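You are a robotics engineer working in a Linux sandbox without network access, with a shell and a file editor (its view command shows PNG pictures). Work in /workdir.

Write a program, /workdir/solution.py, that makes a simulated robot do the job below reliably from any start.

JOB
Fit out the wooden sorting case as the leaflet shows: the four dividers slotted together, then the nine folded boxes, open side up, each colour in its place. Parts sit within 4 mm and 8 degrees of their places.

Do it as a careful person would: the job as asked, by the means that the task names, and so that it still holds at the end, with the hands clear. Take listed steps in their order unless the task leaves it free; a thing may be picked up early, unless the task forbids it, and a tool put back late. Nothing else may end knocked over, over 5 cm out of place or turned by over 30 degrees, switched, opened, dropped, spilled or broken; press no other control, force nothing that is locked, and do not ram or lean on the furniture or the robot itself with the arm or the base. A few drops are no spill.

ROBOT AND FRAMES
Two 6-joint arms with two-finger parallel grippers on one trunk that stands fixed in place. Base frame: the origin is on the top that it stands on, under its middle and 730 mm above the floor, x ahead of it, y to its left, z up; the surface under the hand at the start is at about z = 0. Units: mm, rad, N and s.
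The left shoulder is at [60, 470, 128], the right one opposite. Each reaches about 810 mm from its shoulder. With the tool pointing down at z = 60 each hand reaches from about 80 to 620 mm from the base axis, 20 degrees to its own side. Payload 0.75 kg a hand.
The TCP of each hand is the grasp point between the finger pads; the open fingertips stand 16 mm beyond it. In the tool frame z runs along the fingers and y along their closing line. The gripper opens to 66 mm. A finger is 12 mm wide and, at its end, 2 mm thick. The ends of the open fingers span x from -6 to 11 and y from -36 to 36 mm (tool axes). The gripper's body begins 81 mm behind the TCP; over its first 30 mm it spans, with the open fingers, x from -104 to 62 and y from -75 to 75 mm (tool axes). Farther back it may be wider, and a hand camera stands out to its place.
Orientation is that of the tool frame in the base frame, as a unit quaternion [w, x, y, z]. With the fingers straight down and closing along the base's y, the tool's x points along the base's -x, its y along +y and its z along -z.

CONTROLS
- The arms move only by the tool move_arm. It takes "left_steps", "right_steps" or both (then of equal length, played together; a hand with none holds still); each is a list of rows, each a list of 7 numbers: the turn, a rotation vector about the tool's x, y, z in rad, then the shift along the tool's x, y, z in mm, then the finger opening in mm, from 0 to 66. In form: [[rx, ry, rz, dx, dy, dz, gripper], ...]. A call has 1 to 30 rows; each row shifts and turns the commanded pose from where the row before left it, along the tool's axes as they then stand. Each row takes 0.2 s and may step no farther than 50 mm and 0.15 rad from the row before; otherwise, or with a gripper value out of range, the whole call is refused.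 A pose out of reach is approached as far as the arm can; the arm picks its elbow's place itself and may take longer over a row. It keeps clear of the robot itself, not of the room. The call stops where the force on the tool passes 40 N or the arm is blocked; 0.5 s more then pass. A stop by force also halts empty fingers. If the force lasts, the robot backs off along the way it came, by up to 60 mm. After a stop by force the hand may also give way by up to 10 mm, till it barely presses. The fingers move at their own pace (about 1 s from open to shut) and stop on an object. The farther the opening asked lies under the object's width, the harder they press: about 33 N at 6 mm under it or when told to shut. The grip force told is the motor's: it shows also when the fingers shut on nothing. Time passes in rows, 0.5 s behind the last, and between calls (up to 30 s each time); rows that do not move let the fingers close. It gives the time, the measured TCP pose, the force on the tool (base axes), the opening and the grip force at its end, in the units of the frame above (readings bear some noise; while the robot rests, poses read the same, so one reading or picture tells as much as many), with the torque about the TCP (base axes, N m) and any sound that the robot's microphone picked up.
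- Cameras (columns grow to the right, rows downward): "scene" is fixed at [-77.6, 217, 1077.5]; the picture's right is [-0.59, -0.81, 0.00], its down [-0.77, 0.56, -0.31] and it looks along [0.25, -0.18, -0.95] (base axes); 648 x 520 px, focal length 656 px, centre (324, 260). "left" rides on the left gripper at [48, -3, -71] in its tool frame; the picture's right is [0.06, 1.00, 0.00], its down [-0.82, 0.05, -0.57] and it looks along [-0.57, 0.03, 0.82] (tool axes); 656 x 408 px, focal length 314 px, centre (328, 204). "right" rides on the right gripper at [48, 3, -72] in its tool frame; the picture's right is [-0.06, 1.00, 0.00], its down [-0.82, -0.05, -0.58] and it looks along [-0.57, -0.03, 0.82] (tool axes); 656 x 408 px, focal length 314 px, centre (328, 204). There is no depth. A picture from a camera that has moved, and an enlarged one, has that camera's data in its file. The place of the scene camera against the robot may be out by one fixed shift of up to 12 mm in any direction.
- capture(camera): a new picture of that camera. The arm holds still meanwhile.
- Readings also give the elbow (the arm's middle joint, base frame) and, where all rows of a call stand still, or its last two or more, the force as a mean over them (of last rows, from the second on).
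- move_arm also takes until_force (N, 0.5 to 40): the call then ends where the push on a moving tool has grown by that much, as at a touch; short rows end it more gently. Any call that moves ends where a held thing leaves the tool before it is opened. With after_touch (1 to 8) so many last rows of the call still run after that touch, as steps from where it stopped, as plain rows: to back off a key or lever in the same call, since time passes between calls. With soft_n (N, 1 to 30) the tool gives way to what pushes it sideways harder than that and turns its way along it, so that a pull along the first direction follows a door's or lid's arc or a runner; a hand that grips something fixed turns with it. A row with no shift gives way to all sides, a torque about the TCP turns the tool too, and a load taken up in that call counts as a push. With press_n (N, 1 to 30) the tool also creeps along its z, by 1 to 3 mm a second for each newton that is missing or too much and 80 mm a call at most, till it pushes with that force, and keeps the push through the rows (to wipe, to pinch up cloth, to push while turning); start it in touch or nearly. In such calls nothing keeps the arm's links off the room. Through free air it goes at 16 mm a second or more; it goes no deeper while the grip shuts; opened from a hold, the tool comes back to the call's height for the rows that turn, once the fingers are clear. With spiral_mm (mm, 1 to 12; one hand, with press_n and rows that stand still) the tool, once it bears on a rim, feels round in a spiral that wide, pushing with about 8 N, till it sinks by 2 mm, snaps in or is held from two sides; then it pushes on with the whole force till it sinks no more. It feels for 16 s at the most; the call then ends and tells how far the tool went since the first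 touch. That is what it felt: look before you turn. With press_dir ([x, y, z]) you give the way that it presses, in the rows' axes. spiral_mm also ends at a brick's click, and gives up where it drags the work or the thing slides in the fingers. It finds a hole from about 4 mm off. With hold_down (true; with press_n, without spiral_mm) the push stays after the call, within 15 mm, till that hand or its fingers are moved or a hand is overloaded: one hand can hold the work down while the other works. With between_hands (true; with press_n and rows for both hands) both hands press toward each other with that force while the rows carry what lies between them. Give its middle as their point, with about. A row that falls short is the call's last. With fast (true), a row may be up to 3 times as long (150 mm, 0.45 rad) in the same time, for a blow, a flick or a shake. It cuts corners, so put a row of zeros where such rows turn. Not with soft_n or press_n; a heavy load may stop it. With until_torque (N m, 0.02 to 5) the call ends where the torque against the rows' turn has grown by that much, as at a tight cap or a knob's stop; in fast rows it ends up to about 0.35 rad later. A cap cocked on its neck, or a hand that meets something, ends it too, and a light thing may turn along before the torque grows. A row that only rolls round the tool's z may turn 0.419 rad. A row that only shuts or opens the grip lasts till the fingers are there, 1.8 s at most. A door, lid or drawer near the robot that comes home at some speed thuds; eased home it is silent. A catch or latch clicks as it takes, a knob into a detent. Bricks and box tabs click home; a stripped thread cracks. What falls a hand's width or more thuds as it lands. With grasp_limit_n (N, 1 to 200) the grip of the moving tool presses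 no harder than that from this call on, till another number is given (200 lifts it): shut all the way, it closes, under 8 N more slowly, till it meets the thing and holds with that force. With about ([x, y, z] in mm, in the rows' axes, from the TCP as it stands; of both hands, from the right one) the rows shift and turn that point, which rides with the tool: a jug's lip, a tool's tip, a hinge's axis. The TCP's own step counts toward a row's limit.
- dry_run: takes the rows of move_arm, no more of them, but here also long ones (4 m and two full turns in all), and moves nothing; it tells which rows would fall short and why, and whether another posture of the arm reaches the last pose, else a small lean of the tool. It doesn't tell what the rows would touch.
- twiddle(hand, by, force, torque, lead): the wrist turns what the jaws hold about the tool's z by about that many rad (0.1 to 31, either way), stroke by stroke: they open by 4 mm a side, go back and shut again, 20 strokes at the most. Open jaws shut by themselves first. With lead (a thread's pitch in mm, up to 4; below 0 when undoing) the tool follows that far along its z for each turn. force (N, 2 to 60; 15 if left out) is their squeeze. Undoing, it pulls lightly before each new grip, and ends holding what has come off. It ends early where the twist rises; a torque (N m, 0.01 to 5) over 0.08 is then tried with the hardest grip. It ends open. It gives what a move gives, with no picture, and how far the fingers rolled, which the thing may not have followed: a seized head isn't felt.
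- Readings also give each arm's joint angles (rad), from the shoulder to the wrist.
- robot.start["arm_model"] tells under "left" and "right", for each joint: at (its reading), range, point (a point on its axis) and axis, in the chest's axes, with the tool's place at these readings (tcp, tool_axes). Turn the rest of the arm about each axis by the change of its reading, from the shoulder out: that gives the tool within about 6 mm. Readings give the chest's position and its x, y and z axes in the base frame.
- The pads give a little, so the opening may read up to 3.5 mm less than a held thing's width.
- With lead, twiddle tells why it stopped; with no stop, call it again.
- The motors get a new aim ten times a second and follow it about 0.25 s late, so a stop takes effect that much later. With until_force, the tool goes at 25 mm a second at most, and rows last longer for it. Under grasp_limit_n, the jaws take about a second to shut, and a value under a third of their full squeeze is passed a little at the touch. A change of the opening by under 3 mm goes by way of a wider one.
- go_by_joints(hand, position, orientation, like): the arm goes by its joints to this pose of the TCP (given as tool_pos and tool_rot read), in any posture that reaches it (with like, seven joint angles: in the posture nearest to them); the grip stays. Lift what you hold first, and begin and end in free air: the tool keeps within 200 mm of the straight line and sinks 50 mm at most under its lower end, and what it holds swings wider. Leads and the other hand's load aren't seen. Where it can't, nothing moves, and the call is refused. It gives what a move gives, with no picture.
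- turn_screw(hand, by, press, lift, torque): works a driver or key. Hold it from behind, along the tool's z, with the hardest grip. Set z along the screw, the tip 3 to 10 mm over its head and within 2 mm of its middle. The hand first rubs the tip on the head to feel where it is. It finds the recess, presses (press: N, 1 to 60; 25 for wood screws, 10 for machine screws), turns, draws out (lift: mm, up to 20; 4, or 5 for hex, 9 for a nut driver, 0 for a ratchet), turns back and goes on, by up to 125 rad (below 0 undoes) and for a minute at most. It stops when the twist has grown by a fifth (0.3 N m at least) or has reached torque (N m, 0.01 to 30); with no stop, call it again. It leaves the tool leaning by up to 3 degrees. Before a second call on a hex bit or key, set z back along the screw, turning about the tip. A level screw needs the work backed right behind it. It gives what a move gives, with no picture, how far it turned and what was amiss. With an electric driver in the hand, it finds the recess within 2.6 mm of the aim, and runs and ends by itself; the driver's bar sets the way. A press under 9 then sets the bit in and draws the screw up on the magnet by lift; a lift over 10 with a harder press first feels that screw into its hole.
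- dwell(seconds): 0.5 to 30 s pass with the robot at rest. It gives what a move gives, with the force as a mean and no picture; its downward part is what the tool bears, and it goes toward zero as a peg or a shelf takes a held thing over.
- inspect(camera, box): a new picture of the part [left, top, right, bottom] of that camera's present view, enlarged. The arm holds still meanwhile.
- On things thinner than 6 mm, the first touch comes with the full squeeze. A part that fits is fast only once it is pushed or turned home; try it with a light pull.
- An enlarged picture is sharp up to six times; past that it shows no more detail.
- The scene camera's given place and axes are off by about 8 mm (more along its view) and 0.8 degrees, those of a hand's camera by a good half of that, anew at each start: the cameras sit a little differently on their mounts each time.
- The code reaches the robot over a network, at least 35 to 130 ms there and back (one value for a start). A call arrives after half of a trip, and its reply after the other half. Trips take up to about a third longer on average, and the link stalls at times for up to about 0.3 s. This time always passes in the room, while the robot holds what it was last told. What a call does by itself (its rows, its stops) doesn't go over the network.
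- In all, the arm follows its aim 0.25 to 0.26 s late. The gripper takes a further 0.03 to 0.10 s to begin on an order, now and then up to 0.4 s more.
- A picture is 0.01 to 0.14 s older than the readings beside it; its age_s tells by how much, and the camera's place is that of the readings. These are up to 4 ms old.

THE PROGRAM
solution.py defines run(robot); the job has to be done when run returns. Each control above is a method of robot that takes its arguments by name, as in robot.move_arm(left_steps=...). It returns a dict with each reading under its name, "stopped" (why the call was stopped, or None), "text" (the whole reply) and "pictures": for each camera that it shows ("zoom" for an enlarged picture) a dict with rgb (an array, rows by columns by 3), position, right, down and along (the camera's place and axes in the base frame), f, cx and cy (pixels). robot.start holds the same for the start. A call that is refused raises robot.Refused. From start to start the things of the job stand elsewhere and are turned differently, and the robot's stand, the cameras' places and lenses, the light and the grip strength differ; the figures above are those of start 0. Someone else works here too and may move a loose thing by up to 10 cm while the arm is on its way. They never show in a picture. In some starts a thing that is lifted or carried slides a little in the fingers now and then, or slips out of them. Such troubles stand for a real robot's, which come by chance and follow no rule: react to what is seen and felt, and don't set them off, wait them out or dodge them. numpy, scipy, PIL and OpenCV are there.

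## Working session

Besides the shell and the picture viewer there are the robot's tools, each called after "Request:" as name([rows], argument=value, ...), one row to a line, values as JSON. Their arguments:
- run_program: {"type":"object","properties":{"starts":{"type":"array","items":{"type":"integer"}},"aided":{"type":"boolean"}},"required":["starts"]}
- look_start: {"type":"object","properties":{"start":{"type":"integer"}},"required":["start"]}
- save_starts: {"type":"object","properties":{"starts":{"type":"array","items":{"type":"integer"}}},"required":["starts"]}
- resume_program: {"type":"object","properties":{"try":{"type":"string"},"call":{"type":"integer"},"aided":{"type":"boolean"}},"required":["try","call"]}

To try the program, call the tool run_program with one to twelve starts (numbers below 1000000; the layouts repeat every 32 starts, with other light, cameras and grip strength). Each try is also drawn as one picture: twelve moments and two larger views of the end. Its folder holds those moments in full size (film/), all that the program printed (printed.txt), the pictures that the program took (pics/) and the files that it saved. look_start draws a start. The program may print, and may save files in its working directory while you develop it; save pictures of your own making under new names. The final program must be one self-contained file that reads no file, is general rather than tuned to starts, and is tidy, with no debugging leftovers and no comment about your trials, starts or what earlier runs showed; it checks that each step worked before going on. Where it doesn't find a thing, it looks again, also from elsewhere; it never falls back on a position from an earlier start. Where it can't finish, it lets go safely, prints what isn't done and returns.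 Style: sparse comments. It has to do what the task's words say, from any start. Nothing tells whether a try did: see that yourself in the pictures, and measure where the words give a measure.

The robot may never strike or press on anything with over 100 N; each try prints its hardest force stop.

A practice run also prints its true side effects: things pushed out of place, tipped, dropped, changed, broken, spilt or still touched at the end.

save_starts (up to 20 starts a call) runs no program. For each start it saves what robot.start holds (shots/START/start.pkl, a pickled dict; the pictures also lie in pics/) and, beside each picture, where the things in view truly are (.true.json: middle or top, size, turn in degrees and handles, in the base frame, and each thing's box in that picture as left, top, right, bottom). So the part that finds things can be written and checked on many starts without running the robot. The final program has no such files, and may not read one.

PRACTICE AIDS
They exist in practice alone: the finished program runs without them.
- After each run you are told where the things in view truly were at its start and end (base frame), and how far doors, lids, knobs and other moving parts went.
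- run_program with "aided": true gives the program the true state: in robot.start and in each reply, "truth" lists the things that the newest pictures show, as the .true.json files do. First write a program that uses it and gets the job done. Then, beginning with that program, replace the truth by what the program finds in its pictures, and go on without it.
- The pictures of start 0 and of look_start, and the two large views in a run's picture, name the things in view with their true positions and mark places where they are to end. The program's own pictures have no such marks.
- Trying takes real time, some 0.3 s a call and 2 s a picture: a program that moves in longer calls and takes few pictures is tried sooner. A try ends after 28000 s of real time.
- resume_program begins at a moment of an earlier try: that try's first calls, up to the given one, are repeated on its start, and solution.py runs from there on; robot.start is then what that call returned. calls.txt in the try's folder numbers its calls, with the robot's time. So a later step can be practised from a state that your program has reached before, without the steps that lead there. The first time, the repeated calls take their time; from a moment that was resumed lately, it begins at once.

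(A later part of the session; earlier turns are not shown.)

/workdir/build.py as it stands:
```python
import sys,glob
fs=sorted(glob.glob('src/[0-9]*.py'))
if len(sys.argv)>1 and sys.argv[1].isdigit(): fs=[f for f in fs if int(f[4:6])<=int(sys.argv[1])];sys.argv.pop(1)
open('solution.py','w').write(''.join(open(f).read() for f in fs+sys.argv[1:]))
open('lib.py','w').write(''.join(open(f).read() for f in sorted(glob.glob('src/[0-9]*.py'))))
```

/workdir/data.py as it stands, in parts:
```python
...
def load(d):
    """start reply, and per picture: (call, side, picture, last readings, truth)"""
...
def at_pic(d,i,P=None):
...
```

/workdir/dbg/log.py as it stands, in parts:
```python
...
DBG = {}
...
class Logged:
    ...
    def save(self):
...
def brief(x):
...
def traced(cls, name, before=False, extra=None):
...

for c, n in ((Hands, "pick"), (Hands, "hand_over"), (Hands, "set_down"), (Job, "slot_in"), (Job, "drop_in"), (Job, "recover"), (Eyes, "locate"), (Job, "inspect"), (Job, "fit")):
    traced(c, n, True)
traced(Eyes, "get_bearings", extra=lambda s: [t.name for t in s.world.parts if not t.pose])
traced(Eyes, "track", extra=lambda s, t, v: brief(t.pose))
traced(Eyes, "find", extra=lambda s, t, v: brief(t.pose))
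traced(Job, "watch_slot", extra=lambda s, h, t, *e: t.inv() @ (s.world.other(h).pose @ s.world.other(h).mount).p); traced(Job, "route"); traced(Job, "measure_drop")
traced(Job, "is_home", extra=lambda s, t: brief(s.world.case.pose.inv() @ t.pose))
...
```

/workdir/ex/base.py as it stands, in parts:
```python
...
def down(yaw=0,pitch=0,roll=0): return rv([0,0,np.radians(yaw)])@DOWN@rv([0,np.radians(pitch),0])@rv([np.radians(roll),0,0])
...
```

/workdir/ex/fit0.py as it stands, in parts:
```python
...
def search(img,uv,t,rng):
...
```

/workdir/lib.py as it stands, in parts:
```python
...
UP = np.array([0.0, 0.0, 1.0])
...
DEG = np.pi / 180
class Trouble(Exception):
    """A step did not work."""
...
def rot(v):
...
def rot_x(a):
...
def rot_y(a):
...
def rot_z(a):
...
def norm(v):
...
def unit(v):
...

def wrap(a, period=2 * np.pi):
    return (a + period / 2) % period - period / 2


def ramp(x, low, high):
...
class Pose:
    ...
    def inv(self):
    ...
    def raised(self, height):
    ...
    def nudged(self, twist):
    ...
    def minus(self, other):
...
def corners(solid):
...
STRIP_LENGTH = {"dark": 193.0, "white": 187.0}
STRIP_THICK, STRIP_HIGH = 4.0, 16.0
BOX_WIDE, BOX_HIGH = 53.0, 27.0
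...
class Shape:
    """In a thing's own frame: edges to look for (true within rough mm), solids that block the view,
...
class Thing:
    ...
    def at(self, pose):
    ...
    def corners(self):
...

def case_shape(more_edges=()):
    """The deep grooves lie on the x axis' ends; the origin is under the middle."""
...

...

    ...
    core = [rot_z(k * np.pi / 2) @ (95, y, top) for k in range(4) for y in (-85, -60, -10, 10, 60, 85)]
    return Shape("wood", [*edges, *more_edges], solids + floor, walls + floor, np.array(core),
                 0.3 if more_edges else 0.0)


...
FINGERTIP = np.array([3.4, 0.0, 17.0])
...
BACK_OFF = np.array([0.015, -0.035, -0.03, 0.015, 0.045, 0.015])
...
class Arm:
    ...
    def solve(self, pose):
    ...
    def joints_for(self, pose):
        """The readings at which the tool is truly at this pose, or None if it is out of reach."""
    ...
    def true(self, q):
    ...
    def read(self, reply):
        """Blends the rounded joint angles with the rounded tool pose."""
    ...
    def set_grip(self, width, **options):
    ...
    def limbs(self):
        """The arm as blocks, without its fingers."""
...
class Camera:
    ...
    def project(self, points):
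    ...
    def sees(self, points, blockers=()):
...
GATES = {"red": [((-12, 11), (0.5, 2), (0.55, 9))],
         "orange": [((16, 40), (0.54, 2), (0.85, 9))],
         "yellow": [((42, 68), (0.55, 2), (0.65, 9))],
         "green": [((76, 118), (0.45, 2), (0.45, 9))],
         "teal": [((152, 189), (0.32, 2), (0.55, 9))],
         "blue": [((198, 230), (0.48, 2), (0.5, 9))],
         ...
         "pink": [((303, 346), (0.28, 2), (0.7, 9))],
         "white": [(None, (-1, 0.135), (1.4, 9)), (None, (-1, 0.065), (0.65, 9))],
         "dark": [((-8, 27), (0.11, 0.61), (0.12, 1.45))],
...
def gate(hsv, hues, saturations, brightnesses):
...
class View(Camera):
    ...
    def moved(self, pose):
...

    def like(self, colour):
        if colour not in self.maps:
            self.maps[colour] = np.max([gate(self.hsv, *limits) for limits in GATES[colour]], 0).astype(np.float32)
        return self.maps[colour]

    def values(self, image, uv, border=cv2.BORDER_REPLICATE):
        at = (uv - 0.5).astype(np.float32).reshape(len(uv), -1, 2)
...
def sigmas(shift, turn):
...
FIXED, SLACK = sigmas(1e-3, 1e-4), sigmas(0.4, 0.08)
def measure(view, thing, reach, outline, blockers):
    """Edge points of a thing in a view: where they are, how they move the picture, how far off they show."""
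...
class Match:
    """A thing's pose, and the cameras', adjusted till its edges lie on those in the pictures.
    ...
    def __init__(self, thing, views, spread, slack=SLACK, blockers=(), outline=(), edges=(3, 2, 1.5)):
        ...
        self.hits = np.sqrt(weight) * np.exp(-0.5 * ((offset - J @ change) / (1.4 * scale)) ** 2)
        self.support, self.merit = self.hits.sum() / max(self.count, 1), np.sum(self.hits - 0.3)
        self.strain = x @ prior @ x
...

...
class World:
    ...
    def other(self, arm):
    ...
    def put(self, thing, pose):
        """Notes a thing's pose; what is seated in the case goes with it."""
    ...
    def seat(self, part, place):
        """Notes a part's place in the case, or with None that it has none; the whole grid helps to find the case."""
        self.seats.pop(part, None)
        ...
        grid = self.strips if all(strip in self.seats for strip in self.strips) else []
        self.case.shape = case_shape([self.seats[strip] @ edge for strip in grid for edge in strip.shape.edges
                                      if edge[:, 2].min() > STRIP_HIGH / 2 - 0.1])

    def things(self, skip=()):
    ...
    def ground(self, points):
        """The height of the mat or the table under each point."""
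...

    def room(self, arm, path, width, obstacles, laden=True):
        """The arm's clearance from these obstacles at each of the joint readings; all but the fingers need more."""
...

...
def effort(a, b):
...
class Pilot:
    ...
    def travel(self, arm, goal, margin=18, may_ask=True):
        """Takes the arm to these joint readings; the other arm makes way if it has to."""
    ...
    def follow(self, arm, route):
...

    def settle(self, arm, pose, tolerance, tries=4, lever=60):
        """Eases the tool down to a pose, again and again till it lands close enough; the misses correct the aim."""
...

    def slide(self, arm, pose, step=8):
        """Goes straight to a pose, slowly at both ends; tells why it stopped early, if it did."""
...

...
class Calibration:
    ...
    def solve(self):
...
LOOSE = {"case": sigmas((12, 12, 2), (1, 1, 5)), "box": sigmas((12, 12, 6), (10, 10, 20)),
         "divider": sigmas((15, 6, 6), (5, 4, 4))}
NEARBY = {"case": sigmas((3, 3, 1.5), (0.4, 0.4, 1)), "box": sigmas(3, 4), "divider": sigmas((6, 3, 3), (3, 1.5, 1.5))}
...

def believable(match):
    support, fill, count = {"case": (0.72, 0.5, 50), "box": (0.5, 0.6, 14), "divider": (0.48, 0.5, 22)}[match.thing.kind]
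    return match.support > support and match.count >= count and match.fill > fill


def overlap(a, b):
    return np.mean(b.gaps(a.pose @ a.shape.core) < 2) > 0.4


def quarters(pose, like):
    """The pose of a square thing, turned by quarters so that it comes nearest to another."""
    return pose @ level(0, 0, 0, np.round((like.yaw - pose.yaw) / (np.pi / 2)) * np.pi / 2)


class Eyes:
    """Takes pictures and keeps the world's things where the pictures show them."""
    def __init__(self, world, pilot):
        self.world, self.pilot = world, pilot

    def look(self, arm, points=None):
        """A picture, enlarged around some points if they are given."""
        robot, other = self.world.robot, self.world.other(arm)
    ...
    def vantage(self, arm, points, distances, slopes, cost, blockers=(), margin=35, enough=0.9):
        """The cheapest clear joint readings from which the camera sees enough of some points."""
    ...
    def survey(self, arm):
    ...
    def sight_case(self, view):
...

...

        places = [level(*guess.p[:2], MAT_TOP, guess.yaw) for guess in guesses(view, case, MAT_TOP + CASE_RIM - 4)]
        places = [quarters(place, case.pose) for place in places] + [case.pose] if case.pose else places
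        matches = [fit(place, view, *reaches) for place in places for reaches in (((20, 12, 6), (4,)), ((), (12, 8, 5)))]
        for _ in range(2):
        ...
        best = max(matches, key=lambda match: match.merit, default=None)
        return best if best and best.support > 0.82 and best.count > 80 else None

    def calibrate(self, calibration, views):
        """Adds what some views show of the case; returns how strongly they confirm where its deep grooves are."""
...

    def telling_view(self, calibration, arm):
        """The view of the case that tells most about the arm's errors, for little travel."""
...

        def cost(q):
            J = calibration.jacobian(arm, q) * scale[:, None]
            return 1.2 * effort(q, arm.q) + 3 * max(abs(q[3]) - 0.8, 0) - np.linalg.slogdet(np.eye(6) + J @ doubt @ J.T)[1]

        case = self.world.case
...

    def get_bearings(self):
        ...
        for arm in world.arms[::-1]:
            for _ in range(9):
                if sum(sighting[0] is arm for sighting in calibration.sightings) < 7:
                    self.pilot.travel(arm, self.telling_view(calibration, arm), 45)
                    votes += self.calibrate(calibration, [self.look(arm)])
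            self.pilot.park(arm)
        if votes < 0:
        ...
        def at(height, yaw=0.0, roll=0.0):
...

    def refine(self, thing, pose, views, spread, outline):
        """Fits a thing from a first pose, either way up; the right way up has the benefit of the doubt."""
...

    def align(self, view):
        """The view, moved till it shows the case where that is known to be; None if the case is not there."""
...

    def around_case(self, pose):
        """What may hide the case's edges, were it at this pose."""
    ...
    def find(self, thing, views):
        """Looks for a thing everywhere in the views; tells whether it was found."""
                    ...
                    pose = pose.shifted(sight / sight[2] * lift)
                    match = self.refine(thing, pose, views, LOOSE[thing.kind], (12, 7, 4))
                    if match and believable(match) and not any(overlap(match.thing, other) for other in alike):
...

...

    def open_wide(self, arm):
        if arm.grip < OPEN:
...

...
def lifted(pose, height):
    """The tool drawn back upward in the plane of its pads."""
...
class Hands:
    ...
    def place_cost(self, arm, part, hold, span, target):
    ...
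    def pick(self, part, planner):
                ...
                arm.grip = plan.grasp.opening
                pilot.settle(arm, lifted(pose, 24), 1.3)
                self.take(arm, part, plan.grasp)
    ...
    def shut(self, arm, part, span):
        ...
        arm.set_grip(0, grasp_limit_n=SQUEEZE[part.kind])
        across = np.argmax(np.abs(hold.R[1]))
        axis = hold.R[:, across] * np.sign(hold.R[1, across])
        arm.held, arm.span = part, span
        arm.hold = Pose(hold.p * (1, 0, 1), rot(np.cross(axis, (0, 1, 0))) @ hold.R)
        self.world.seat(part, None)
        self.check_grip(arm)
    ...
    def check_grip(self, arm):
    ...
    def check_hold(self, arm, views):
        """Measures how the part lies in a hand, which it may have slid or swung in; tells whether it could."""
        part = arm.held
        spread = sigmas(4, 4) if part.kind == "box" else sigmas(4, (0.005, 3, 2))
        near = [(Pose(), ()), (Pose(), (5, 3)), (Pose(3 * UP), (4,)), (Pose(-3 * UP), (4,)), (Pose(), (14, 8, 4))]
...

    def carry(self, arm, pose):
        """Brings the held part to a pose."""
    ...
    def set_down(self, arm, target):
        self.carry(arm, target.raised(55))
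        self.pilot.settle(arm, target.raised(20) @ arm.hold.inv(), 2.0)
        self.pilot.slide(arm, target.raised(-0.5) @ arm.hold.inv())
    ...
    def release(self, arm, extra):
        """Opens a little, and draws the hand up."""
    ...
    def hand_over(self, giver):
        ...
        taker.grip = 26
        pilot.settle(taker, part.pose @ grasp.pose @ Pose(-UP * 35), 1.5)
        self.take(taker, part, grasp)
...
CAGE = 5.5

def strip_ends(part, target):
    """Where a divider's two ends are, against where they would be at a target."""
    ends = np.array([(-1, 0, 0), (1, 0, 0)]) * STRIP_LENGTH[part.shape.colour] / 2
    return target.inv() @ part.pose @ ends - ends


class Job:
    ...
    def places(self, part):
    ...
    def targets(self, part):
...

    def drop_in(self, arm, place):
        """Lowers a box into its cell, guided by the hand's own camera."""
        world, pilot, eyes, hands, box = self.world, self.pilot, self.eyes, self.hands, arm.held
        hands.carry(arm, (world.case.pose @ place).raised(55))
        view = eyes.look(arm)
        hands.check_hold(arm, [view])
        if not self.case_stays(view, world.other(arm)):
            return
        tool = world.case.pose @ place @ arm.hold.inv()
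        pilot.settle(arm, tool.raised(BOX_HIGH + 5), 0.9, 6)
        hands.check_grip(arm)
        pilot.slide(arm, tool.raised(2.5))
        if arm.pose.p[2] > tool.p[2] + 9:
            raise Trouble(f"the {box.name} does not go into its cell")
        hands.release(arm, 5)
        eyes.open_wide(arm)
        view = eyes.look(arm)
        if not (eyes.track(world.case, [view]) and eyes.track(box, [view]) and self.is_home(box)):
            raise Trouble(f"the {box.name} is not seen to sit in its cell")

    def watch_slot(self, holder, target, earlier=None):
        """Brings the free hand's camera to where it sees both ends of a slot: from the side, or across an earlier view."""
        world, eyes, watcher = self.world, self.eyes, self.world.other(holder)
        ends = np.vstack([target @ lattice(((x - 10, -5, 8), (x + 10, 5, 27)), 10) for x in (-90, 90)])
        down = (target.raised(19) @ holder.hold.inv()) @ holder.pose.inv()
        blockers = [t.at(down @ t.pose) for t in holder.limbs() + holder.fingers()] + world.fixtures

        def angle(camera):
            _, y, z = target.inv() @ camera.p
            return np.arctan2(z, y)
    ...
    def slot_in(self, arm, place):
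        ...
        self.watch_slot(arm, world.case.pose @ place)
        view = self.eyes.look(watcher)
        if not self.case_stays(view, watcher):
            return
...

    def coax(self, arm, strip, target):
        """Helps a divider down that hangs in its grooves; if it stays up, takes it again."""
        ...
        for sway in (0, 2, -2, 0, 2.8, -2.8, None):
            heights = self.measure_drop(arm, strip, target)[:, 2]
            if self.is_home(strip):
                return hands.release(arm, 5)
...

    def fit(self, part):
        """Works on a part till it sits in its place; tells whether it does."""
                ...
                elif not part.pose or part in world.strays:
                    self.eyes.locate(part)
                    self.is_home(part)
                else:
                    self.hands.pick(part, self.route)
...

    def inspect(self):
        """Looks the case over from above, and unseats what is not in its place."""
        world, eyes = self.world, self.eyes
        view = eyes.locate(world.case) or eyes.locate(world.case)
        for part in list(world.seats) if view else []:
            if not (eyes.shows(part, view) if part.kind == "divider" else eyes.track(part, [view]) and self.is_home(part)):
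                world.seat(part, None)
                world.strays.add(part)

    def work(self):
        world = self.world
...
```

View /workdir/o.png

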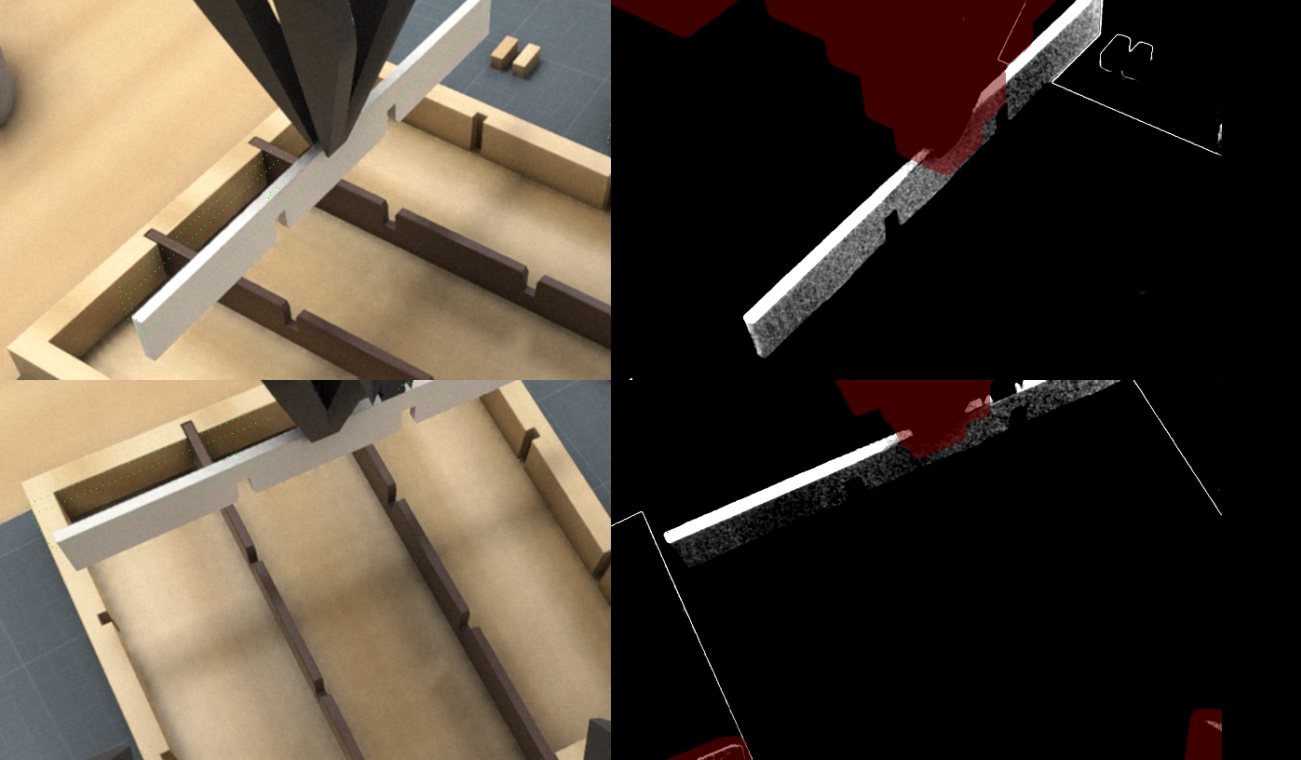

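```bash
cd /workdir && rm -rf src_old2 && cp -r src src_old2 && cat > /tmp/p1.py <<'E'
import re
def sub(f,a,b,n=1):
    s=open(f).read()
    assert s.count(a)>=1,(f,a)
    assert n!=1 or s.count(a)==1,(f,a,s.count(a))
    open(f,'w').write(s.replace(a,b))
E
cat > /tmp/p2.py <<'E'
exec(open('/tmp/p1.py').read())
G,S,C,F,W,Y,H,J=['src/'+n+'.py' for n in('10_geom','20_shapes','42_colour','44_fit','60_world','70_eyes','80_hands','90_job')]
sub(G,'''def wrap(a''','''def squared_to(R, direction):
    """A frame turned by as little as it takes to lay one of its axes along a direction."""
    axis = max([*R.T, *-R.T], key=lambda v: v @ direction)
    return rot(unit(np.cross(axis, direction)) * np.arccos(min(axis @ direction, 1))) @ R


def wrap(a''')
# colours of a filled case
sub(S,'def case_shape(more_edges=()):','def case_shape(colour="wood", more_edges=()):')
sub(S,'return Shape("wood", [*edges','return Shape(colour, [*edges')
sub(C,'''(None, (-1, 0.065), (0.65, 9))],''','''(None, (-1, 0.065), (0.65, 9)),
                   ((0, 60), (-1, 0.16), (0.65, 1.5))],''')
sub(C,'''    def like(self, colour):
        if colour not in self.maps:
            self.maps[colour] = np.max([gate(self.hsv, *limits) for limits in GATES[colour]], 0).astype(np.float32)
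''','''    def like(self, colour):
        """How much each pixel looks like a colour, or like any of several that are named together."""
        if colour not in self.maps:
            gates = [limits for name in colour.split() for limits in GATES[name]]
            self.maps[colour] = np.max([gate(self.hsv, *limits) for limits in gates], 0).astype(np.float32)
''')
sub(W,'''        """Notes a part's place in the case, or with None that it has none; the whole grid helps to find the case."""''',
'''        """Notes a part's place in the case, or with None that it has none; what is in it helps to find the case."""''')
sub(W,'''        self.case.shape = case_shape([self.seats[strip] @ edge for strip in grid for edge in strip.shape.edges
                                      if edge[:, 2].min() > STRIP_HIGH / 2 - 0.1])
''','''        self.case.shape = case_shape(" ".join(["wood"] + [seated.shape.colour for seated in self.seats]),
                                     [self.seats[strip] @ edge for strip in grid for edge in strip.shape.edges
                                      if edge[:, 2].min() > STRIP_HIGH / 2 - 0.1])
''')
sub(W,'''    def room(self, arm''','''    def lying(self, part, pose):
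        """The nearest pose in which a part lies flat on the ground."""
        R = squared_to(pose.R, UP)
        return Pose((*pose.p[:2], self.ground(pose.p) + np.abs(R[2]) @ part.shape.bounds[1]), R)

    def room(self, arm''')
s=open(W).read()
a=s.index('    def settle(');b=s.index('    def slide(')
s=s[:a]+'''    def settle(self, arm, pose, tolerance, tries=4):
        """Eases the tool down to a pose, again and again till the fingertips, or the corners of what they hold,
        land within a tolerance along their own axes. The misses correct the aim."""
        q = arm.joints_for(pose)
        if q is None:
            raise Trouble(f"the {arm.side} arm does not reach")
        frame, points = (arm.hold, corners(arm.held.shape.bounds)) if arm.held else (Pose(FINGERTIP), np.zeros(3))
        for _ in range(tries):
            self.follow(arm, [q + BACK_OFF * share for share in (1, 1, 0.5, 0.2, 0.07, 0)])
            miss = arm.tool(arm.q).minus(arm.tool(q))
            arm.aim = arm.solve(arm.tool(arm.aim).nudged(miss * (0.8 if norm(miss[:3]) > 3.5 else 0.35)))
            if np.all(np.abs((pose @ frame).inv() @ arm.pose @ frame @ points - points) < tolerance):
                break

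'''+s[b:]
open(W,'w').write(s)
sub(F,'np.sum(self.hits - 0.3)','np.sum(self.hits - 0.42)')

sub(Y,'''def believable(match):
    support, fill, count = {"case": (0.72, 0.5, 50), "box": (0.5, 0.6, 14), "divider": (0.48, 0.5, 22)}[match.thing.kind]
    return match.support > support and match.count >= count and match.fill > fill
''','''def believable(match):
    if match.thing.kind == "case":
        return match.count >= 50 and match.support > (0.62 if match.strain < 2 else 0.74)
    support, fill, count = (0.5, 0.6, 14) if match.thing.kind == "box" else (0.48, 0.5, 22)
    return match.count >= count and match.support > support and match.fill > fill


def perches(part):
    """How a part may sit against its place: right in it, or else caught on the way down."""
    if part.kind == "box":
        return [Pose(), Pose(UP * STRIP_HIGH)] + [Pose(UP * 7.4, rot(rot_z(k * np.pi / 2)[0] * 17.6 * DEG)) for k in range(4)]
    return [Pose(UP * (a + b) / 2, rot_y((a - b) / STRIP_LENGTH[part.shape.colour]))
            for a, b in itertools.product((0, 5, 10, STRIP_HIGH), repeat=2)]
''')
sub(Y,'''        self.world, self.pilot = world, pilot

    def look''','''        self.world, self.pilot = world, pilot
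        self.sights = collections.defaultdict(lambda: collections.deque(maxlen=3))

    def look''')
sub(Y,'''for reaches in (((20, 12, 6), (4,)), ((), (12, 8, 5)))]''','''
                   for reaches in (((30, 20, 20, 12, 12, 6), (4,)), ((), (12, 8, 5)))]''')
sub(Y,'for place in places \n','for place in places\n')
sub(Y,'best.support > 0.82 and','best.support > 0.77 and')
sub(Y,'''    def telling_view(self, calibration, arm):''','''    def telling_view(self, calibration, arm, tried):''')
sub(Y,'''            return 1.2 * effort(q, arm.q) + 3 * max(abs(q[3]) - 0.8, 0) - np.linalg.slogdet(np.eye(6) + J @ doubt @ J.T)[1]
''','''            gain = np.linalg.slogdet(np.eye(6) + J @ doubt @ J.T)[1]
            return 1.2 * effort(q, arm.q) + 3 * max(abs(q[3]) - 0.8, 0) + 9 * sum(effort(q, old) < 0.4 for old in tried) - gain
''')
sub(Y,'''            for _ in range(9):
                if sum(sighting[0] is arm for sighting in calibration.sightings) < 7:
                    self.pilot.travel(arm, self.telling_view(calibration, arm), 45)
                    votes += self.calibrate(calibration, [self.look(arm)])
''','''            tried = []
            while len(tried) < 10 and sum(sighting[0] is arm for sighting in calibration.sightings) < 7:
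                tried.append(self.telling_view(calibration, arm, tried))
                self.pilot.travel(arm, tried[-1], 45)
                votes += self.calibrate(calibration, [self.look(arm)])
''')
s=open(Y).read()
a=s.index('    def refine(');b=s.index('    def align(')
s=s[:a]+'''    def refine(self, thing, pose, views, spread, outline, edges=(3, 2, 1.5)):
        """Fits a thing from a first pose, either way up."""
        if thing.kind == "case":
            return [Match(thing.at(pose), views, spread, SLACK, self.around_case(pose), outline, edges)]
        blockers = self.blockers(thing)
        views = [view for view in views if view.sees(pose @ thing.shape.core, blockers).mean() > 0.2]
        if not views:
            return []
        standing = thing.kind == "divider" and abs(pose.R[2, 2]) > 0.75
        firm = np.where(np.arange(6) == 3, 0.002 if standing else 1, 1)
        match = Match(thing.at(pose), views, spread * firm, SLACK, blockers, outline, edges)
        turned = Match(thing.at(match.pose @ Pose(R=rot_x(np.pi))), views, NEARBY[thing.kind] * firm, SLACK, blockers)
        turned.strain += match.strain
        return [match, turned]

    def refine_lying(self, part, pose, views):
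        """The same for a part that lies flat on the ground."""
        flat, sight = self.world.lying(part, pose), pose.p - views[0].pose.p
        flat.p[:2] += sight[:2] / sight[2] * (flat.p[2] - pose.p[2])
        upright = np.abs(flat.R[2]) > 0.5
        spread = np.where(np.r_[upright, ~upright], sigmas(1.5, 0.8), LOOSE[part.kind])
        return self.refine(part, flat, views, spread, (9, 5, 3)) + self.refine(part, flat, views, spread, (), (7, 4, 3, 2, 1.5))

    def likeliest(self, matches):
        """The best believable match; lying flat and being the right way up have the benefit of the doubt."""
        def worth(match):
            if match.thing.kind == "case":
                return match.merit - match.strain / 2
            off = np.abs(match.pose.minus(self.world.lying(match.thing, match.pose)))
            flat = off[2] < 4 and norm(off[3:]) < 3 * DEG
            return match.merit + match.count * (0.08 * (flat + match.pose.R[2, 2]) + 0.2 * (match.fill - 1)) - match.strain / 2

        return max(filter(believable, matches), key=worth, default=None)

    def perch(self, part, target, views):
        """Measures a part that should be in its place; tells whether it is seen in it or on it."""
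        spread = sigmas((2, 2, 0.7), (1, 1, 2)) if part.kind == "box" else sigmas((1, 0.4, 0.2), (1, 0.1, 0.3))
        matches = [Match(part.at(target @ perch), views, spread, sigmas(0.01, 0.001),
                         [t for t in (self.world.case, *self.world.seats) if t is not part], edges=(5, 3, 2, 1.5))
                   for perch in perches(part)]
        best = max(matches, key=lambda m: m.support + 0.03 * (m is matches[0]) - m.strain / 2 / max(m.count, 1))
        if believable(best):
            self.world.put(part, best.pose)
        return believable(best)

'''+s[b:]
a=s.index('                    match = self.refine(thing, pose, views, LOOSE');b=s.index('    def open_wide(')
s=s[:a]+'''                    match = self.likeliest(self.refine(thing, pose, views, LOOSE[thing.kind], (12, 7, 4)))
                    if match and not any(overlap(match.thing, other) for other in alike):
                        matches.append(match)
                        explained.append(guess)
        if matches:
            world.put(thing, self.likeliest(matches).pose)
            self.track(thing, views)
        return bool(matches)

    def track(self, thing, views):
        """Measures a thing that should be about where it was; tells whether it is."""
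        pose = thing.pose
        best = self.likeliest(
            self.refine(thing, pose, views, NEARBY[thing.kind], ()) +
            self.refine(thing, pose, views, LOOSE[thing.kind], (14, 9, 5, 3)) +
            (self.refine(thing, pose, views, NEARBY["case"], (), (9, 5, 3, 2, 1.5)) if thing.kind == "case" else
             self.refine_lying(thing, pose, views)))
        if best:
            self.world.put(thing, best.pose)
        return bool(best)

    def locate(self, thing, arm=None):
        """Looks at a thing, from new places if need be; returns the view that shows it, if one does."""
        world, sights = self.world, self.sights[thing]
        free = [a for a in world.arms if not a.busy]
        blockers = [t for t in self.blockers(thing) if t not in world.seats] + \\
            [t for a in world.arms if a.busy for t in a.limbs()]

        def cost(q):
            sight = unit((arm.true(q) @ arm.mount).p - thing.pose.p)
            end_on = 3 * ramp(-abs(sight @ thing.pose.R[:, 1]), -0.5, -0.2) if thing.kind == "divider" else 0
            return effort(q, arm.q) + 2.5 * (1 - sight[2]) + end_on + sum(2 * ramp(sight @ old, 0.8, 0.97) for old in sights)

        for distance in (230, 320, 390) if thing.pose else ():
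            arm = arm or min(free, key=lambda a: norm(thing.pose.p - a.shoulder))
            self.open_wide(arm)
            points = thing.pose @ (thing.shape.core * 1.1)
            try:
                self.pilot.travel(arm, self.vantage(arm, points, (distance + 50 * (thing.kind == "case"),),
                                                    (90, 75, 58, 44), cost, blockers), 25)
            except Trouble:
                continue
            view = self.look(arm)
            sights.append(unit(view.pose.p - thing.pose.p))
            if self.track(thing, [view]) or self.find(thing, [view]):
                return view
        for arm in free:
            self.open_wide(arm)
            if self.find(thing, self.survey(arm)):
                return None
        raise Trouble(f"the {thing.name} is not to be seen")

'''+s[b:]
open(Y,'w').write(s)
sub(Y,'''                                                    (90, 75, 58, 44), cost, blockers), 25)''','''                                                    (90, 75, 58, 44), cost, blockers, enough=0.97 if thing.kind == "divider" else 0.9), 25)''')

sub(H,'pilot.settle(arm, lifted(pose, 24), 1.3)','pilot.settle(arm, lifted(pose, 24), (1.5, 1.2, 3))')
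sub(H,'''        across = np.argmax(np.abs(hold.R[1]))
        axis = hold.R[:, across] * np.sign(hold.R[1, across])
        arm.held, arm.span = part, span
        arm.hold = Pose(hold.p * (1, 0, 1), rot(np.cross(axis, (0, 1, 0))) @ hold.R)
''','''        arm.held, arm.span = part, span
        arm.hold = Pose(hold.p * (1, 0, 1), squared_to(hold.R, np.array([0, 1, 0])))
''')
s=open(H).read()
a=s.index('        spread = sigmas(4, 4) if part.kind');b=s.index('    def carry(')
s=s[:a]+'''        spread = sigmas(5, 4) if part.kind == "box" else sigmas((8, 4, 5), (0.005, 3, 2))
        near = [(Pose(), (), ()), (Pose(), (14, 8, 4), ())] + [(Pose(UP * z), (), (9, 5)) for z in (-4, 0, 4)]
        slid = [(Pose((x, 0, z)), (), (14, 9, 5)) for x in (-12, 0, 12) for z in (-8, -4, 0, 4, 8)]
        swung = [(Pose(FINGERTIP, rot_y(angle * DEG)) @ Pose(-FINGERTIP), (14, 8, 4), (7,))
                 for angle in (-7, 7, -15, 15, -24, 24, -35, 35)]
        matches = []
        for starts in (near, slid + swung):
            matches += [Match(part.at(arm.pose @ slip @ arm.hold), views, spread, sigmas(0.1, 0.01),
                              [self.world.case, *self.world.seats], outline, edges + (3, 2, 1.5, 1.5, 1.5))
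                        for slip, outline, edges in starts]
            best = max(filter(believable, matches), key=lambda match: match.merit, default=None)
            if best and best.support > 0.65:
                break
        if best:
            part.pose, arm.hold = best.pose, arm.pose.inv() @ best.pose
        return bool(best)

'''+s[b:]
open(H,'w').write(s)
sub(H,'@ arm.hold.inv(), 2.0)','@ arm.hold.inv(), (2.5, 2.5, 3))')
sub(H,'Pose(-UP * 35), 1.5)','Pose(-UP * 35), (2, 1.5, 3))')

s=open(J).read()
a=s.index('    def drop_in(');b=s.index('    def watch_slot(')
s=s[:a]+'''    def drop_in(self, arm, place):
        """Lowers a box into its cell, guided by the hand's own camera."""
        world, pilot, eyes, hands, box = self.world, self.pilot, self.eyes, self.hands, arm.held
        hands.carry(arm, (world.case.pose @ place).raised(55))
        view = eyes.look(arm)
        hands.check_hold(arm, [view])
        if not self.case_stays(view, world.other(arm)):
            return
        for _ in range(4):
            above = (world.case.pose @ place).raised(BOX_HIGH + 6)
            pilot.settle(arm, above @ arm.hold.inv(), (1, 1, 3), 8)
            hands.check_grip(arm)
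            view = eyes.look(arm)
            hands.check_hold(arm, [view])
            eyes.track(world.case, [view])
            if np.abs(offsets(box, world.case.pose @ place)[:, :2]).max() < 2:
                break
        tool = world.case.pose @ place @ arm.hold.inv()
        pilot.slide(arm, tool.raised(2.5))
        if arm.pose.p[2] > tool.p[2] + 9:
            raise Trouble(f"the {box.name} does not go into its cell")
        hands.release(arm, 5)
        eyes.open_wide(arm)
        view = eyes.look(arm)
        eyes.track(world.case, [view])
        if not (eyes.perch(box, world.case.pose @ place, [view]) and self.is_home(box)):
            raise Trouble(f"the {box.name} is not seen to sit in its cell")

'''+s[b:]
s=s.replace('''def strip_ends(part, target):
    """Where a divider's two ends are, against where they would be at a target."""
    ends = np.array([(-1, 0, 0), (1, 0, 0)]) * STRIP_LENGTH[part.shape.colour] / 2
    return target.inv() @ part.pose @ ends - ends
''','''def offsets(part, target):
    """Where the two ends of a part's bottom are, against where they would be at a target."""
    ends = part.shape.bounds[0] * np.array([(1, 0, 1), (-1, 0, 1)])
    return target.inv() @ part.pose @ ends - ends
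''').replace('strip_ends','offsets')
a=s.index('        view = self.eyes.look(watcher)\n        if not self.case_stays');b=s.index('    def coax(')
s=s[:a]+'''        measure(self.eyes.look(watcher, np.vstack([strip.corners() + 10 * UP, strip.corners() - 10 * UP])))
        if not self.case_stays(self.eyes.look(watcher), watcher):
            return
        target = world.case.pose @ place
        if hands.place_cost(arm, strip, arm.hold, arm.span, target) == np.inf:
            return
        pilot.settle(arm, target.raised(27) @ arm.hold.inv(), (2, 2, 3))
        first, then = self.close_up(arm), arm.pose
        self.watch_slot(arm, target, first)
        for tolerance, tries in [((1.5, 1.5, 3), 3)] + 5 * [((0.4, 0.45, 2), 20)]:
            measure(first.moved(arm.pose @ then.inv() @ first.pose), self.close_up(arm))
            if np.all(np.abs(offsets(strip, target.raised(19))) < (0.5, 0.55, 2.3)):
                break
            pilot.settle(arm, target.raised(19) @ arm.hold.inv(), tolerance, tries)
        arm.held = None
        arm.set_grip(CAGE)
        self.coax(arm, strip, target)

'''+s[b:]
s=s.replace('''            heights = self.measure_drop(arm, strip, target)[:, 2]
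''','''            if not self.eyes.perch(strip, target, [self.close_up(arm)]):
                raise Trouble(f"the {strip.name} does not show over its grooves")
            heights = offsets(strip, target)[:, 2]
''')
s=s.replace('''                    self.eyes.locate(part)
                    self.is_home(part)
''','''                    self.seek(part)
''')
a=s.index('    def inspect(');b=s.index('    def work(')
s=s[:a]+'''    def inspect(self):
        """Looks the case over, and unseats the boxes that are not seen in their cells."""
        world, eyes = self.world, self.eyes
        view = eyes.locate(world.case) or eyes.locate(world.case)
        for box in world.boxes if view else []:
            if not (eyes.perch(box, box.pose, [view]) and self.is_home(box)):
                world.seat(box, None)
                world.strays.add(box)

'''+s[b:]
s=s.replace('''    def fit(self, part):''','''    def seek(self, part):
        """Looks for a part: at its place first if it was last near there."""
        world, eyes = self.world, self.eyes
        near = [place for place in self.places(part) if part.pose and norm((world.case.pose @ place).p - part.pose.p) < 30]
        view = near and eyes.locate(world.case)
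        if not (view and eyes.perch(part, world.case.pose @ near[0], [view])):
            eyes.locate(part)
        self.is_home(part)

    def fit(self, part):''')
s=s.replace("if not (eyes.perch(box, box.pose, [view])","if not (eyes.perch(box, self.targets(box)[0], [view])")
s=s.replace("print_","footprint")
open(J,'w').write(s)
sub('dbg/log.py','; traced(Job, "measure_drop")','; traced(Eyes, "perch", extra=lambda s, t, g, v: (DBG.get("last"), offsets(t, g)))')
sub('dbg/log.py','''traced(Eyes, "track", extra=lambda s, t, v: brief(t.pose))''','''_bel = believable


def believable(m):
    DBG["last"] = "s%.2f n%d" % (m.support, m.count); return _bel(m)


_lik = Eyes.likeliest


def lik(s, ms):
    b = _lik(s, ms); m = b or max(ms, key=lambda m: m.merit, default=None)
    DBG["last"] = m and "s%.2f n%d" % (m.support, m.count); return b


Eyes.likeliest = lik
traced(Eyes, "track", extra=lambda s, t, v: "%s %s" % (brief(t.pose), DBG["last"]))''')
sub('dbg/log.py','(Job, "inspect"),','(Job, "inspect"), (Job, "seek"),')
E
python /tmp/p2.py && python build.py dbg/log.py && python -c "import lib"
cat > ex/perch.py <<'E'
import sys,re; sys.path.insert(0,'.')
from data import *
import lib
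M=lib.Match;L=[]
class R(M):
    def __init__(s,*a,**k):
        super().__init__(*a,**k);L.append(s)
lib.Match=R
for d in sys.argv[1:]:
    d='runs/'+d;P=load(d)[1];T=open(d+'/trace.txt').read().split('\n');last=None
    for l in T:
        m=re.search(r' p(\d+) cpu\d+ is_home (\w+) box',l)
        if not m:continue
        i=int(m[1])
        if i!=last:
            j,v=at_pic(d,i,P);w=j.world;e=j.eyes;ok=e.track(w.case,[v]);last=i
        box=next(b for b in w.boxes if b.shape.colour==m[2]);L.clear()
        r=e.perch(box,j.targets(box)[0],[v])
        print(i,ok,m[2],r,r and j.is_home(box),'n%d f%.2f'%(L[0].count,L[0].fill),' '.join('%.2f'%x.support for x in L),(w.case.pose@j.places(box)[0]).inv()@L[0].pose.p)
E
python ex/perch.py 016_start5 016_start3 016_start0 | cut -c1-110
```

```text
Traceback (most recent call last):
  File "/tmp/p2.py", line 15, in <module>
    sub(C,'''    def like(self, colour):
    ~~~^^^^^^^^^^^^^^^^^^^^^^^^^^^^^^^^^
  File "<string>", line 4, in sub
AssertionError: ('src/42_colour.py', '    def like(self, colour):\n        if colour not in self.maps:\n            self.maps[colour] = np.max([gate(self.hsv, *limits) for limits in GATES[colour]], 0).astype(np.float32)\n')
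Traceback (most recent call last):
  File "/workdir/ex/perch.py", line 18, in <module>
    r=e.perch(box,j.targets(box)[0],[v])
      ^^^^^^^
AttributeError: 'Eyes' object has no attribute 'perch'
```

```bash
cd /workdir && grep -n "def like" src/*.py; cp src_old2/* src/ && sed -i "s/^sub(C,'''    def like/sub(F,'''    def like/" /tmp/p2.py && python /tmp/p2.py && python build.py dbg/log.py && python ex/perch.py 016_start5 016_start3 016_start0 | cut -c1-110
```

```text
src/44_fit.py:29:    def like(self, colour):
83 True red True True n161 f1.00 0.72 0.57 0.62 0.50 0.59 0.51 [ 0.03  0.17 -0.39]
86 True orange True True n147 f0.95 0.73 0.46 0.47 0.56 0.56 0.59 [ 0.78 -0.74  0.49]
90 True yellow True True n144 f0.99 0.79 0.43 0.57 0.51 0.60 0.52 [ 0.9  -1.92 -0.32]
93 True green True True n153 f1.00 0.77 0.67 0.60 0.65 0.59 0.57 [-0.5  -1.96  3.27]
97 True teal True True n115 f0.98 0.63 0.71 0.60 0.52 0.52 0.55 [ 0.07 -0.93  0.3 ]
100 True teal True True n177 f0.99 0.74 0.56 0.63 0.62 0.57 0.61 [ 0.55 -0.69  1.47]
104 True blue True True n135 f1.00 0.75 0.46 0.47 0.55 0.52 0.44 [ 0.52  1.65 -0.04]
107 True purple True True n156 f1.00 0.74 0.60 0.57 0.64 0.57 0.56 [ 0.34 -0.95  1.52]
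110 True pink True True n168 f1.00 0.68 0.65 0.57 0.63 0.51 0.67 [ 0.98 -0.34  0.98]
114 True white True True n153 f1.00 0.77 0.52 0.60 0.67 0.62 0.54 [-0.28 -0.02 -0.61]
116 True red True False n64 f1.00 0.62 0.73 0.76 0.55 0.62 0.45 [ 2.24 -0.68  0.13]
116 True orange True False n71 f1.00 0.56 0.63 0.73 0.42 0.52 0.48 [0.24 1.89 0.83]
116 True yellow True True n62 f1.00 0.86 0.53 0.58 0.44 0.55 0.52 [-0.23 -2.47 -0.08]
116 True green True True n88 f1.00 0.70 0.68 0.69 0.69 0.59 0.55 [ 1.98 -1.61 -0.27]
116 True teal True False n80 f1.00 0.62 0.75 0.72 0.51 0.69 0.54 [-1.68 -1.54  1.08]
116 True blue True True n75 f1.00 0.66 0.46 0.52 0.63 0.46 0.56 [-0.79  1.55  0.45]
116 True purple True False n105 f1.00 0.66 0.79 0.63 0.80 0.60 0.60 [ 2.67 -2.1   0.52]
116 True pink True False n102 f1.00 0.61 0.78 0.70 0.62 0.57 0.60 [-0.22 -1.19  0.78]
116 True white True True n87 f0.98 0.70 0.63 0.50 0.70 0.47 0.68 [-1.53 -0.33  0.56]
58 True red True True n179 f1.00 0.79 0.66 0.66 0.55 0.63 0.49 [-0.48  0.29  0.17]
61 True orange True True n178 f0.99 0.80 0.58 0.70 0.60 0.57 0.66 [ 0.78 -0.68 -0.88]
65 True yellow True True n138 f0.99 0.79 0.49 0.65 0.55 0.55 0.51 [ 1.49 -2.35 -0.43]
68 True green True True n179 f1.00 0.74 0.58 0.64 0.60 0.63 0.53 [-0.03  0.58  0.25]
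71 True teal True True n179 f0.91 0.74 0.68 0.62 0.61 0.51 0.57 [0.35 0.7  0.33]
75 True blue True True n155 f0.99 0.77 0.59 0.63 0.66 0.58 0.64 [-0.99 -1.64  0.09]
78 True purple True True n174 f1.00 0.78 0.61 0.57 0.61 0.63 0.55 [ 1.2  -0.12 -0.57]
82 True pink True True n125 f1.00 0.82 0.44 0.48 0.45 0.61 0.53 [ 0.56  0.39 -0.87]
85 True white True True n179 f0.99 0.76 0.60 0.66 0.72 0.61 0.65 [0.19 0.01 0.9 ]
86 True white True True n130 f0.92 0.80 0.74 0.58 0.65 0.57 0.65 [ 0.05  0.34 -0.27]
90 False white False False n98 f0.66 0.43 0.38 0.34 0.41 0.38 0.30 [-3.64 -3.4   0.18]
91 False white False False n95 f0.67 0.49 0.39 0.34 0.43 0.46 0.28 [-3.92 -3.1   0.47]
105 True white True True n173 f0.99 0.82 0.48 0.61 0.53 0.66 0.54 [0.76 1.9  1.34]
106 True red True True n47 f0.94 0.80 0.31 0.36 0.42 0.41 0.31 [ 0.73 -0.64 -0.24]
106 True orange True True n66 f0.98 0.77 0.34 0.39 0.43 0.58 0.35 [ 1.52 -1.75  0.33]
106 True yellow True True n68 f0.98 0.84 0.46 0.40 0.34 0.65 0.39 [ 2.42 -3.58  0.69]
106 True green True True n67 f0.92 0.81 0.30 0.28 0.56 0.40 0.33 [ 1.85 -0.28  0.24]
106 True teal True True n87 f0.92 0.71 0.36 0.47 0.47 0.44 0.41 [ 0.91 -0.09  0.99]
106 True blue True True n88 f1.00 0.75 0.35 0.55 0.44 0.51 0.61 [0.83 0.04 1.71]
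106 True purple True True n68 f0.98 0.83 0.41 0.42 0.59 0.35 0.34 [ 2.83 -0.46  0.08]
106 True pink True True n91 f1.00 0.73 0.37 0.48 0.50 0.43 0.42 [ 1.11 -0.3   0.58]
106 True white True True n98 f0.97 0.82 0.58 0.63 0.56 0.58 0.61 [0.83 0.04 1.74]
57 True red True True n179 f0.96 0.69 0.60 0.60 0.61 0.61 0.54 [-0.91 -0.1   2.11]
60 True orange True True n100 f0.93 0.75 0.48 0.56 0.49 0.56 0.64 [-0.36  0.21 -0.39]
63 True yellow True True n213 f0.99 0.77 0.67 0.72 0.66 0.66 0.53 [-0.16  0.38  0.67]
67 True green True True n113 f1.00 0.72 0.52 0.56 0.59 0.55 0.57 [-0.76 -0.39  0.15]
71 True teal True True n145 f0.96 0.77 0.52 0.58 0.53 0.54 0.65 [0.5  0.21 0.31]
74 True blue True True n179 f0.99 0.79 0.64 0.70 0.60 0.64 0.61 [-0.08 -0.31  0.25]
78 True purple True True n117 f1.00 0.75 0.44 0.55 0.56 0.59 0.57 [-1.16 -0.39 -0.31]
82 True pink True True n142 f1.00 0.74 0.50 0.51 0.56 0.58 0.61 [0.51 1.61 1.46]
85 True white True True n179 f0.98 0.75 0.62 0.73 0.59 0.62 0.60 [0.78 0.29 0.85]
86 True red True True n111 f1.00 0.62 0.63 0.47 0.61 0.52 0.62 [-0.99  1.66  2.29]
86 True orange True True n79 f0.90 0.77 0.45 0.46 0.57 0.52 0.60 [-1.9   0.21  1.43]
86 True yellow True True n81 f0.90 0.78 0.39 0.38 0.45 0.48 0.76 [-1.98  0.75  1.5 ]
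86 True green True True n94 f0.99 0.73 0.53 0.50 0.50 0.55 0.52 [-0.19 -0.33  1.04]
86 True teal True True n87 f0.94 0.74 0.33 0.44 0.55 0.47 0.52 [-0.16  1.1   0.93]
86 True blue True True n67 f0.99 0.81 0.39 0.39 0.43 0.24 0.56 [-1.29 -0.14  0.06]
86 True purple True True n85 f0.93 0.84 0.32 0.56 0.32 0.45 0.47 [-1.   -0.38  0.34]
86 True pink True True n69 f0.93 0.73 0.37 0.47 0.39 0.35 0.47 [-0.72  0.81  0.77]
86 True white True True n46 f0.83 0.75 0.41 0.50 0.44 0.42 0.49 [-0.22 -0.2   0.37]
```

```bash
cd /workdir && cat > ex/perch2.py <<'E'
import sys,re; sys.path.insert(0,'.')
from data import *
import lib
M=lib.Match;L=[]
class R(M):
    def __init__(s,*a,**k):
        super().__init__(*a,**k);L.append(s)
lib.Match=R
rows=[]
for d,i,c in (('016_start5',116,'purple'),('016_start5',97,'teal'),('016_start5',110,'pink'),('016_start0',57,'red')):
    d='runs/'+d;j,v=at_pic(d,i);w=j.world;e=j.eyes;e.track(w.case,[v])
    box=next(b for b in w.boxes if b.shape.colour==c);L.clear();e.perch(box,j.targets(box)[0],[v]);ims=[]
    u=v.project(L[0].thing.corners())[0];c0=u.mean(0);h=np.ptp(u,axis=0).max()*.7;s=170/h
    for m in (None,L[0],L[1],max(L[2:],key=lambda m:m.support)):
        A=np.array([[s,0,170-s*(c0[0]-.5)],[0,s,170-s*(c0[1]-.5)]]);im=cv2.warpAffine(v.raw,A,(340,340),flags=cv2.INTER_CUBIC)
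        if m:
            pts,gr,off,wt=measure(m.views[0],m.thing,1.5,False,m.blockers)
            for p,o,k in zip((v.project(pts)[0]-c0)*s+170,off,wt):cv2.circle(im,(int(p[0]),int(p[1])),2,(0,255,0) if k>.5 and abs(o)<1 else (255,255,0) if k>.5 else (255,0,0),-1)
            cv2.putText(im,'%.2f z%.1f st%.0f'%(m.support,m.pose.p[2],m.strain),(5,20),0,.6,(0,0,0),2)
        ims.append(im)
    rows.append(np.hstack(ims))
Image.fromarray(np.vstack(rows)).save('o.png')
E
python ex/perch2.py
```

```text
(no output)
```

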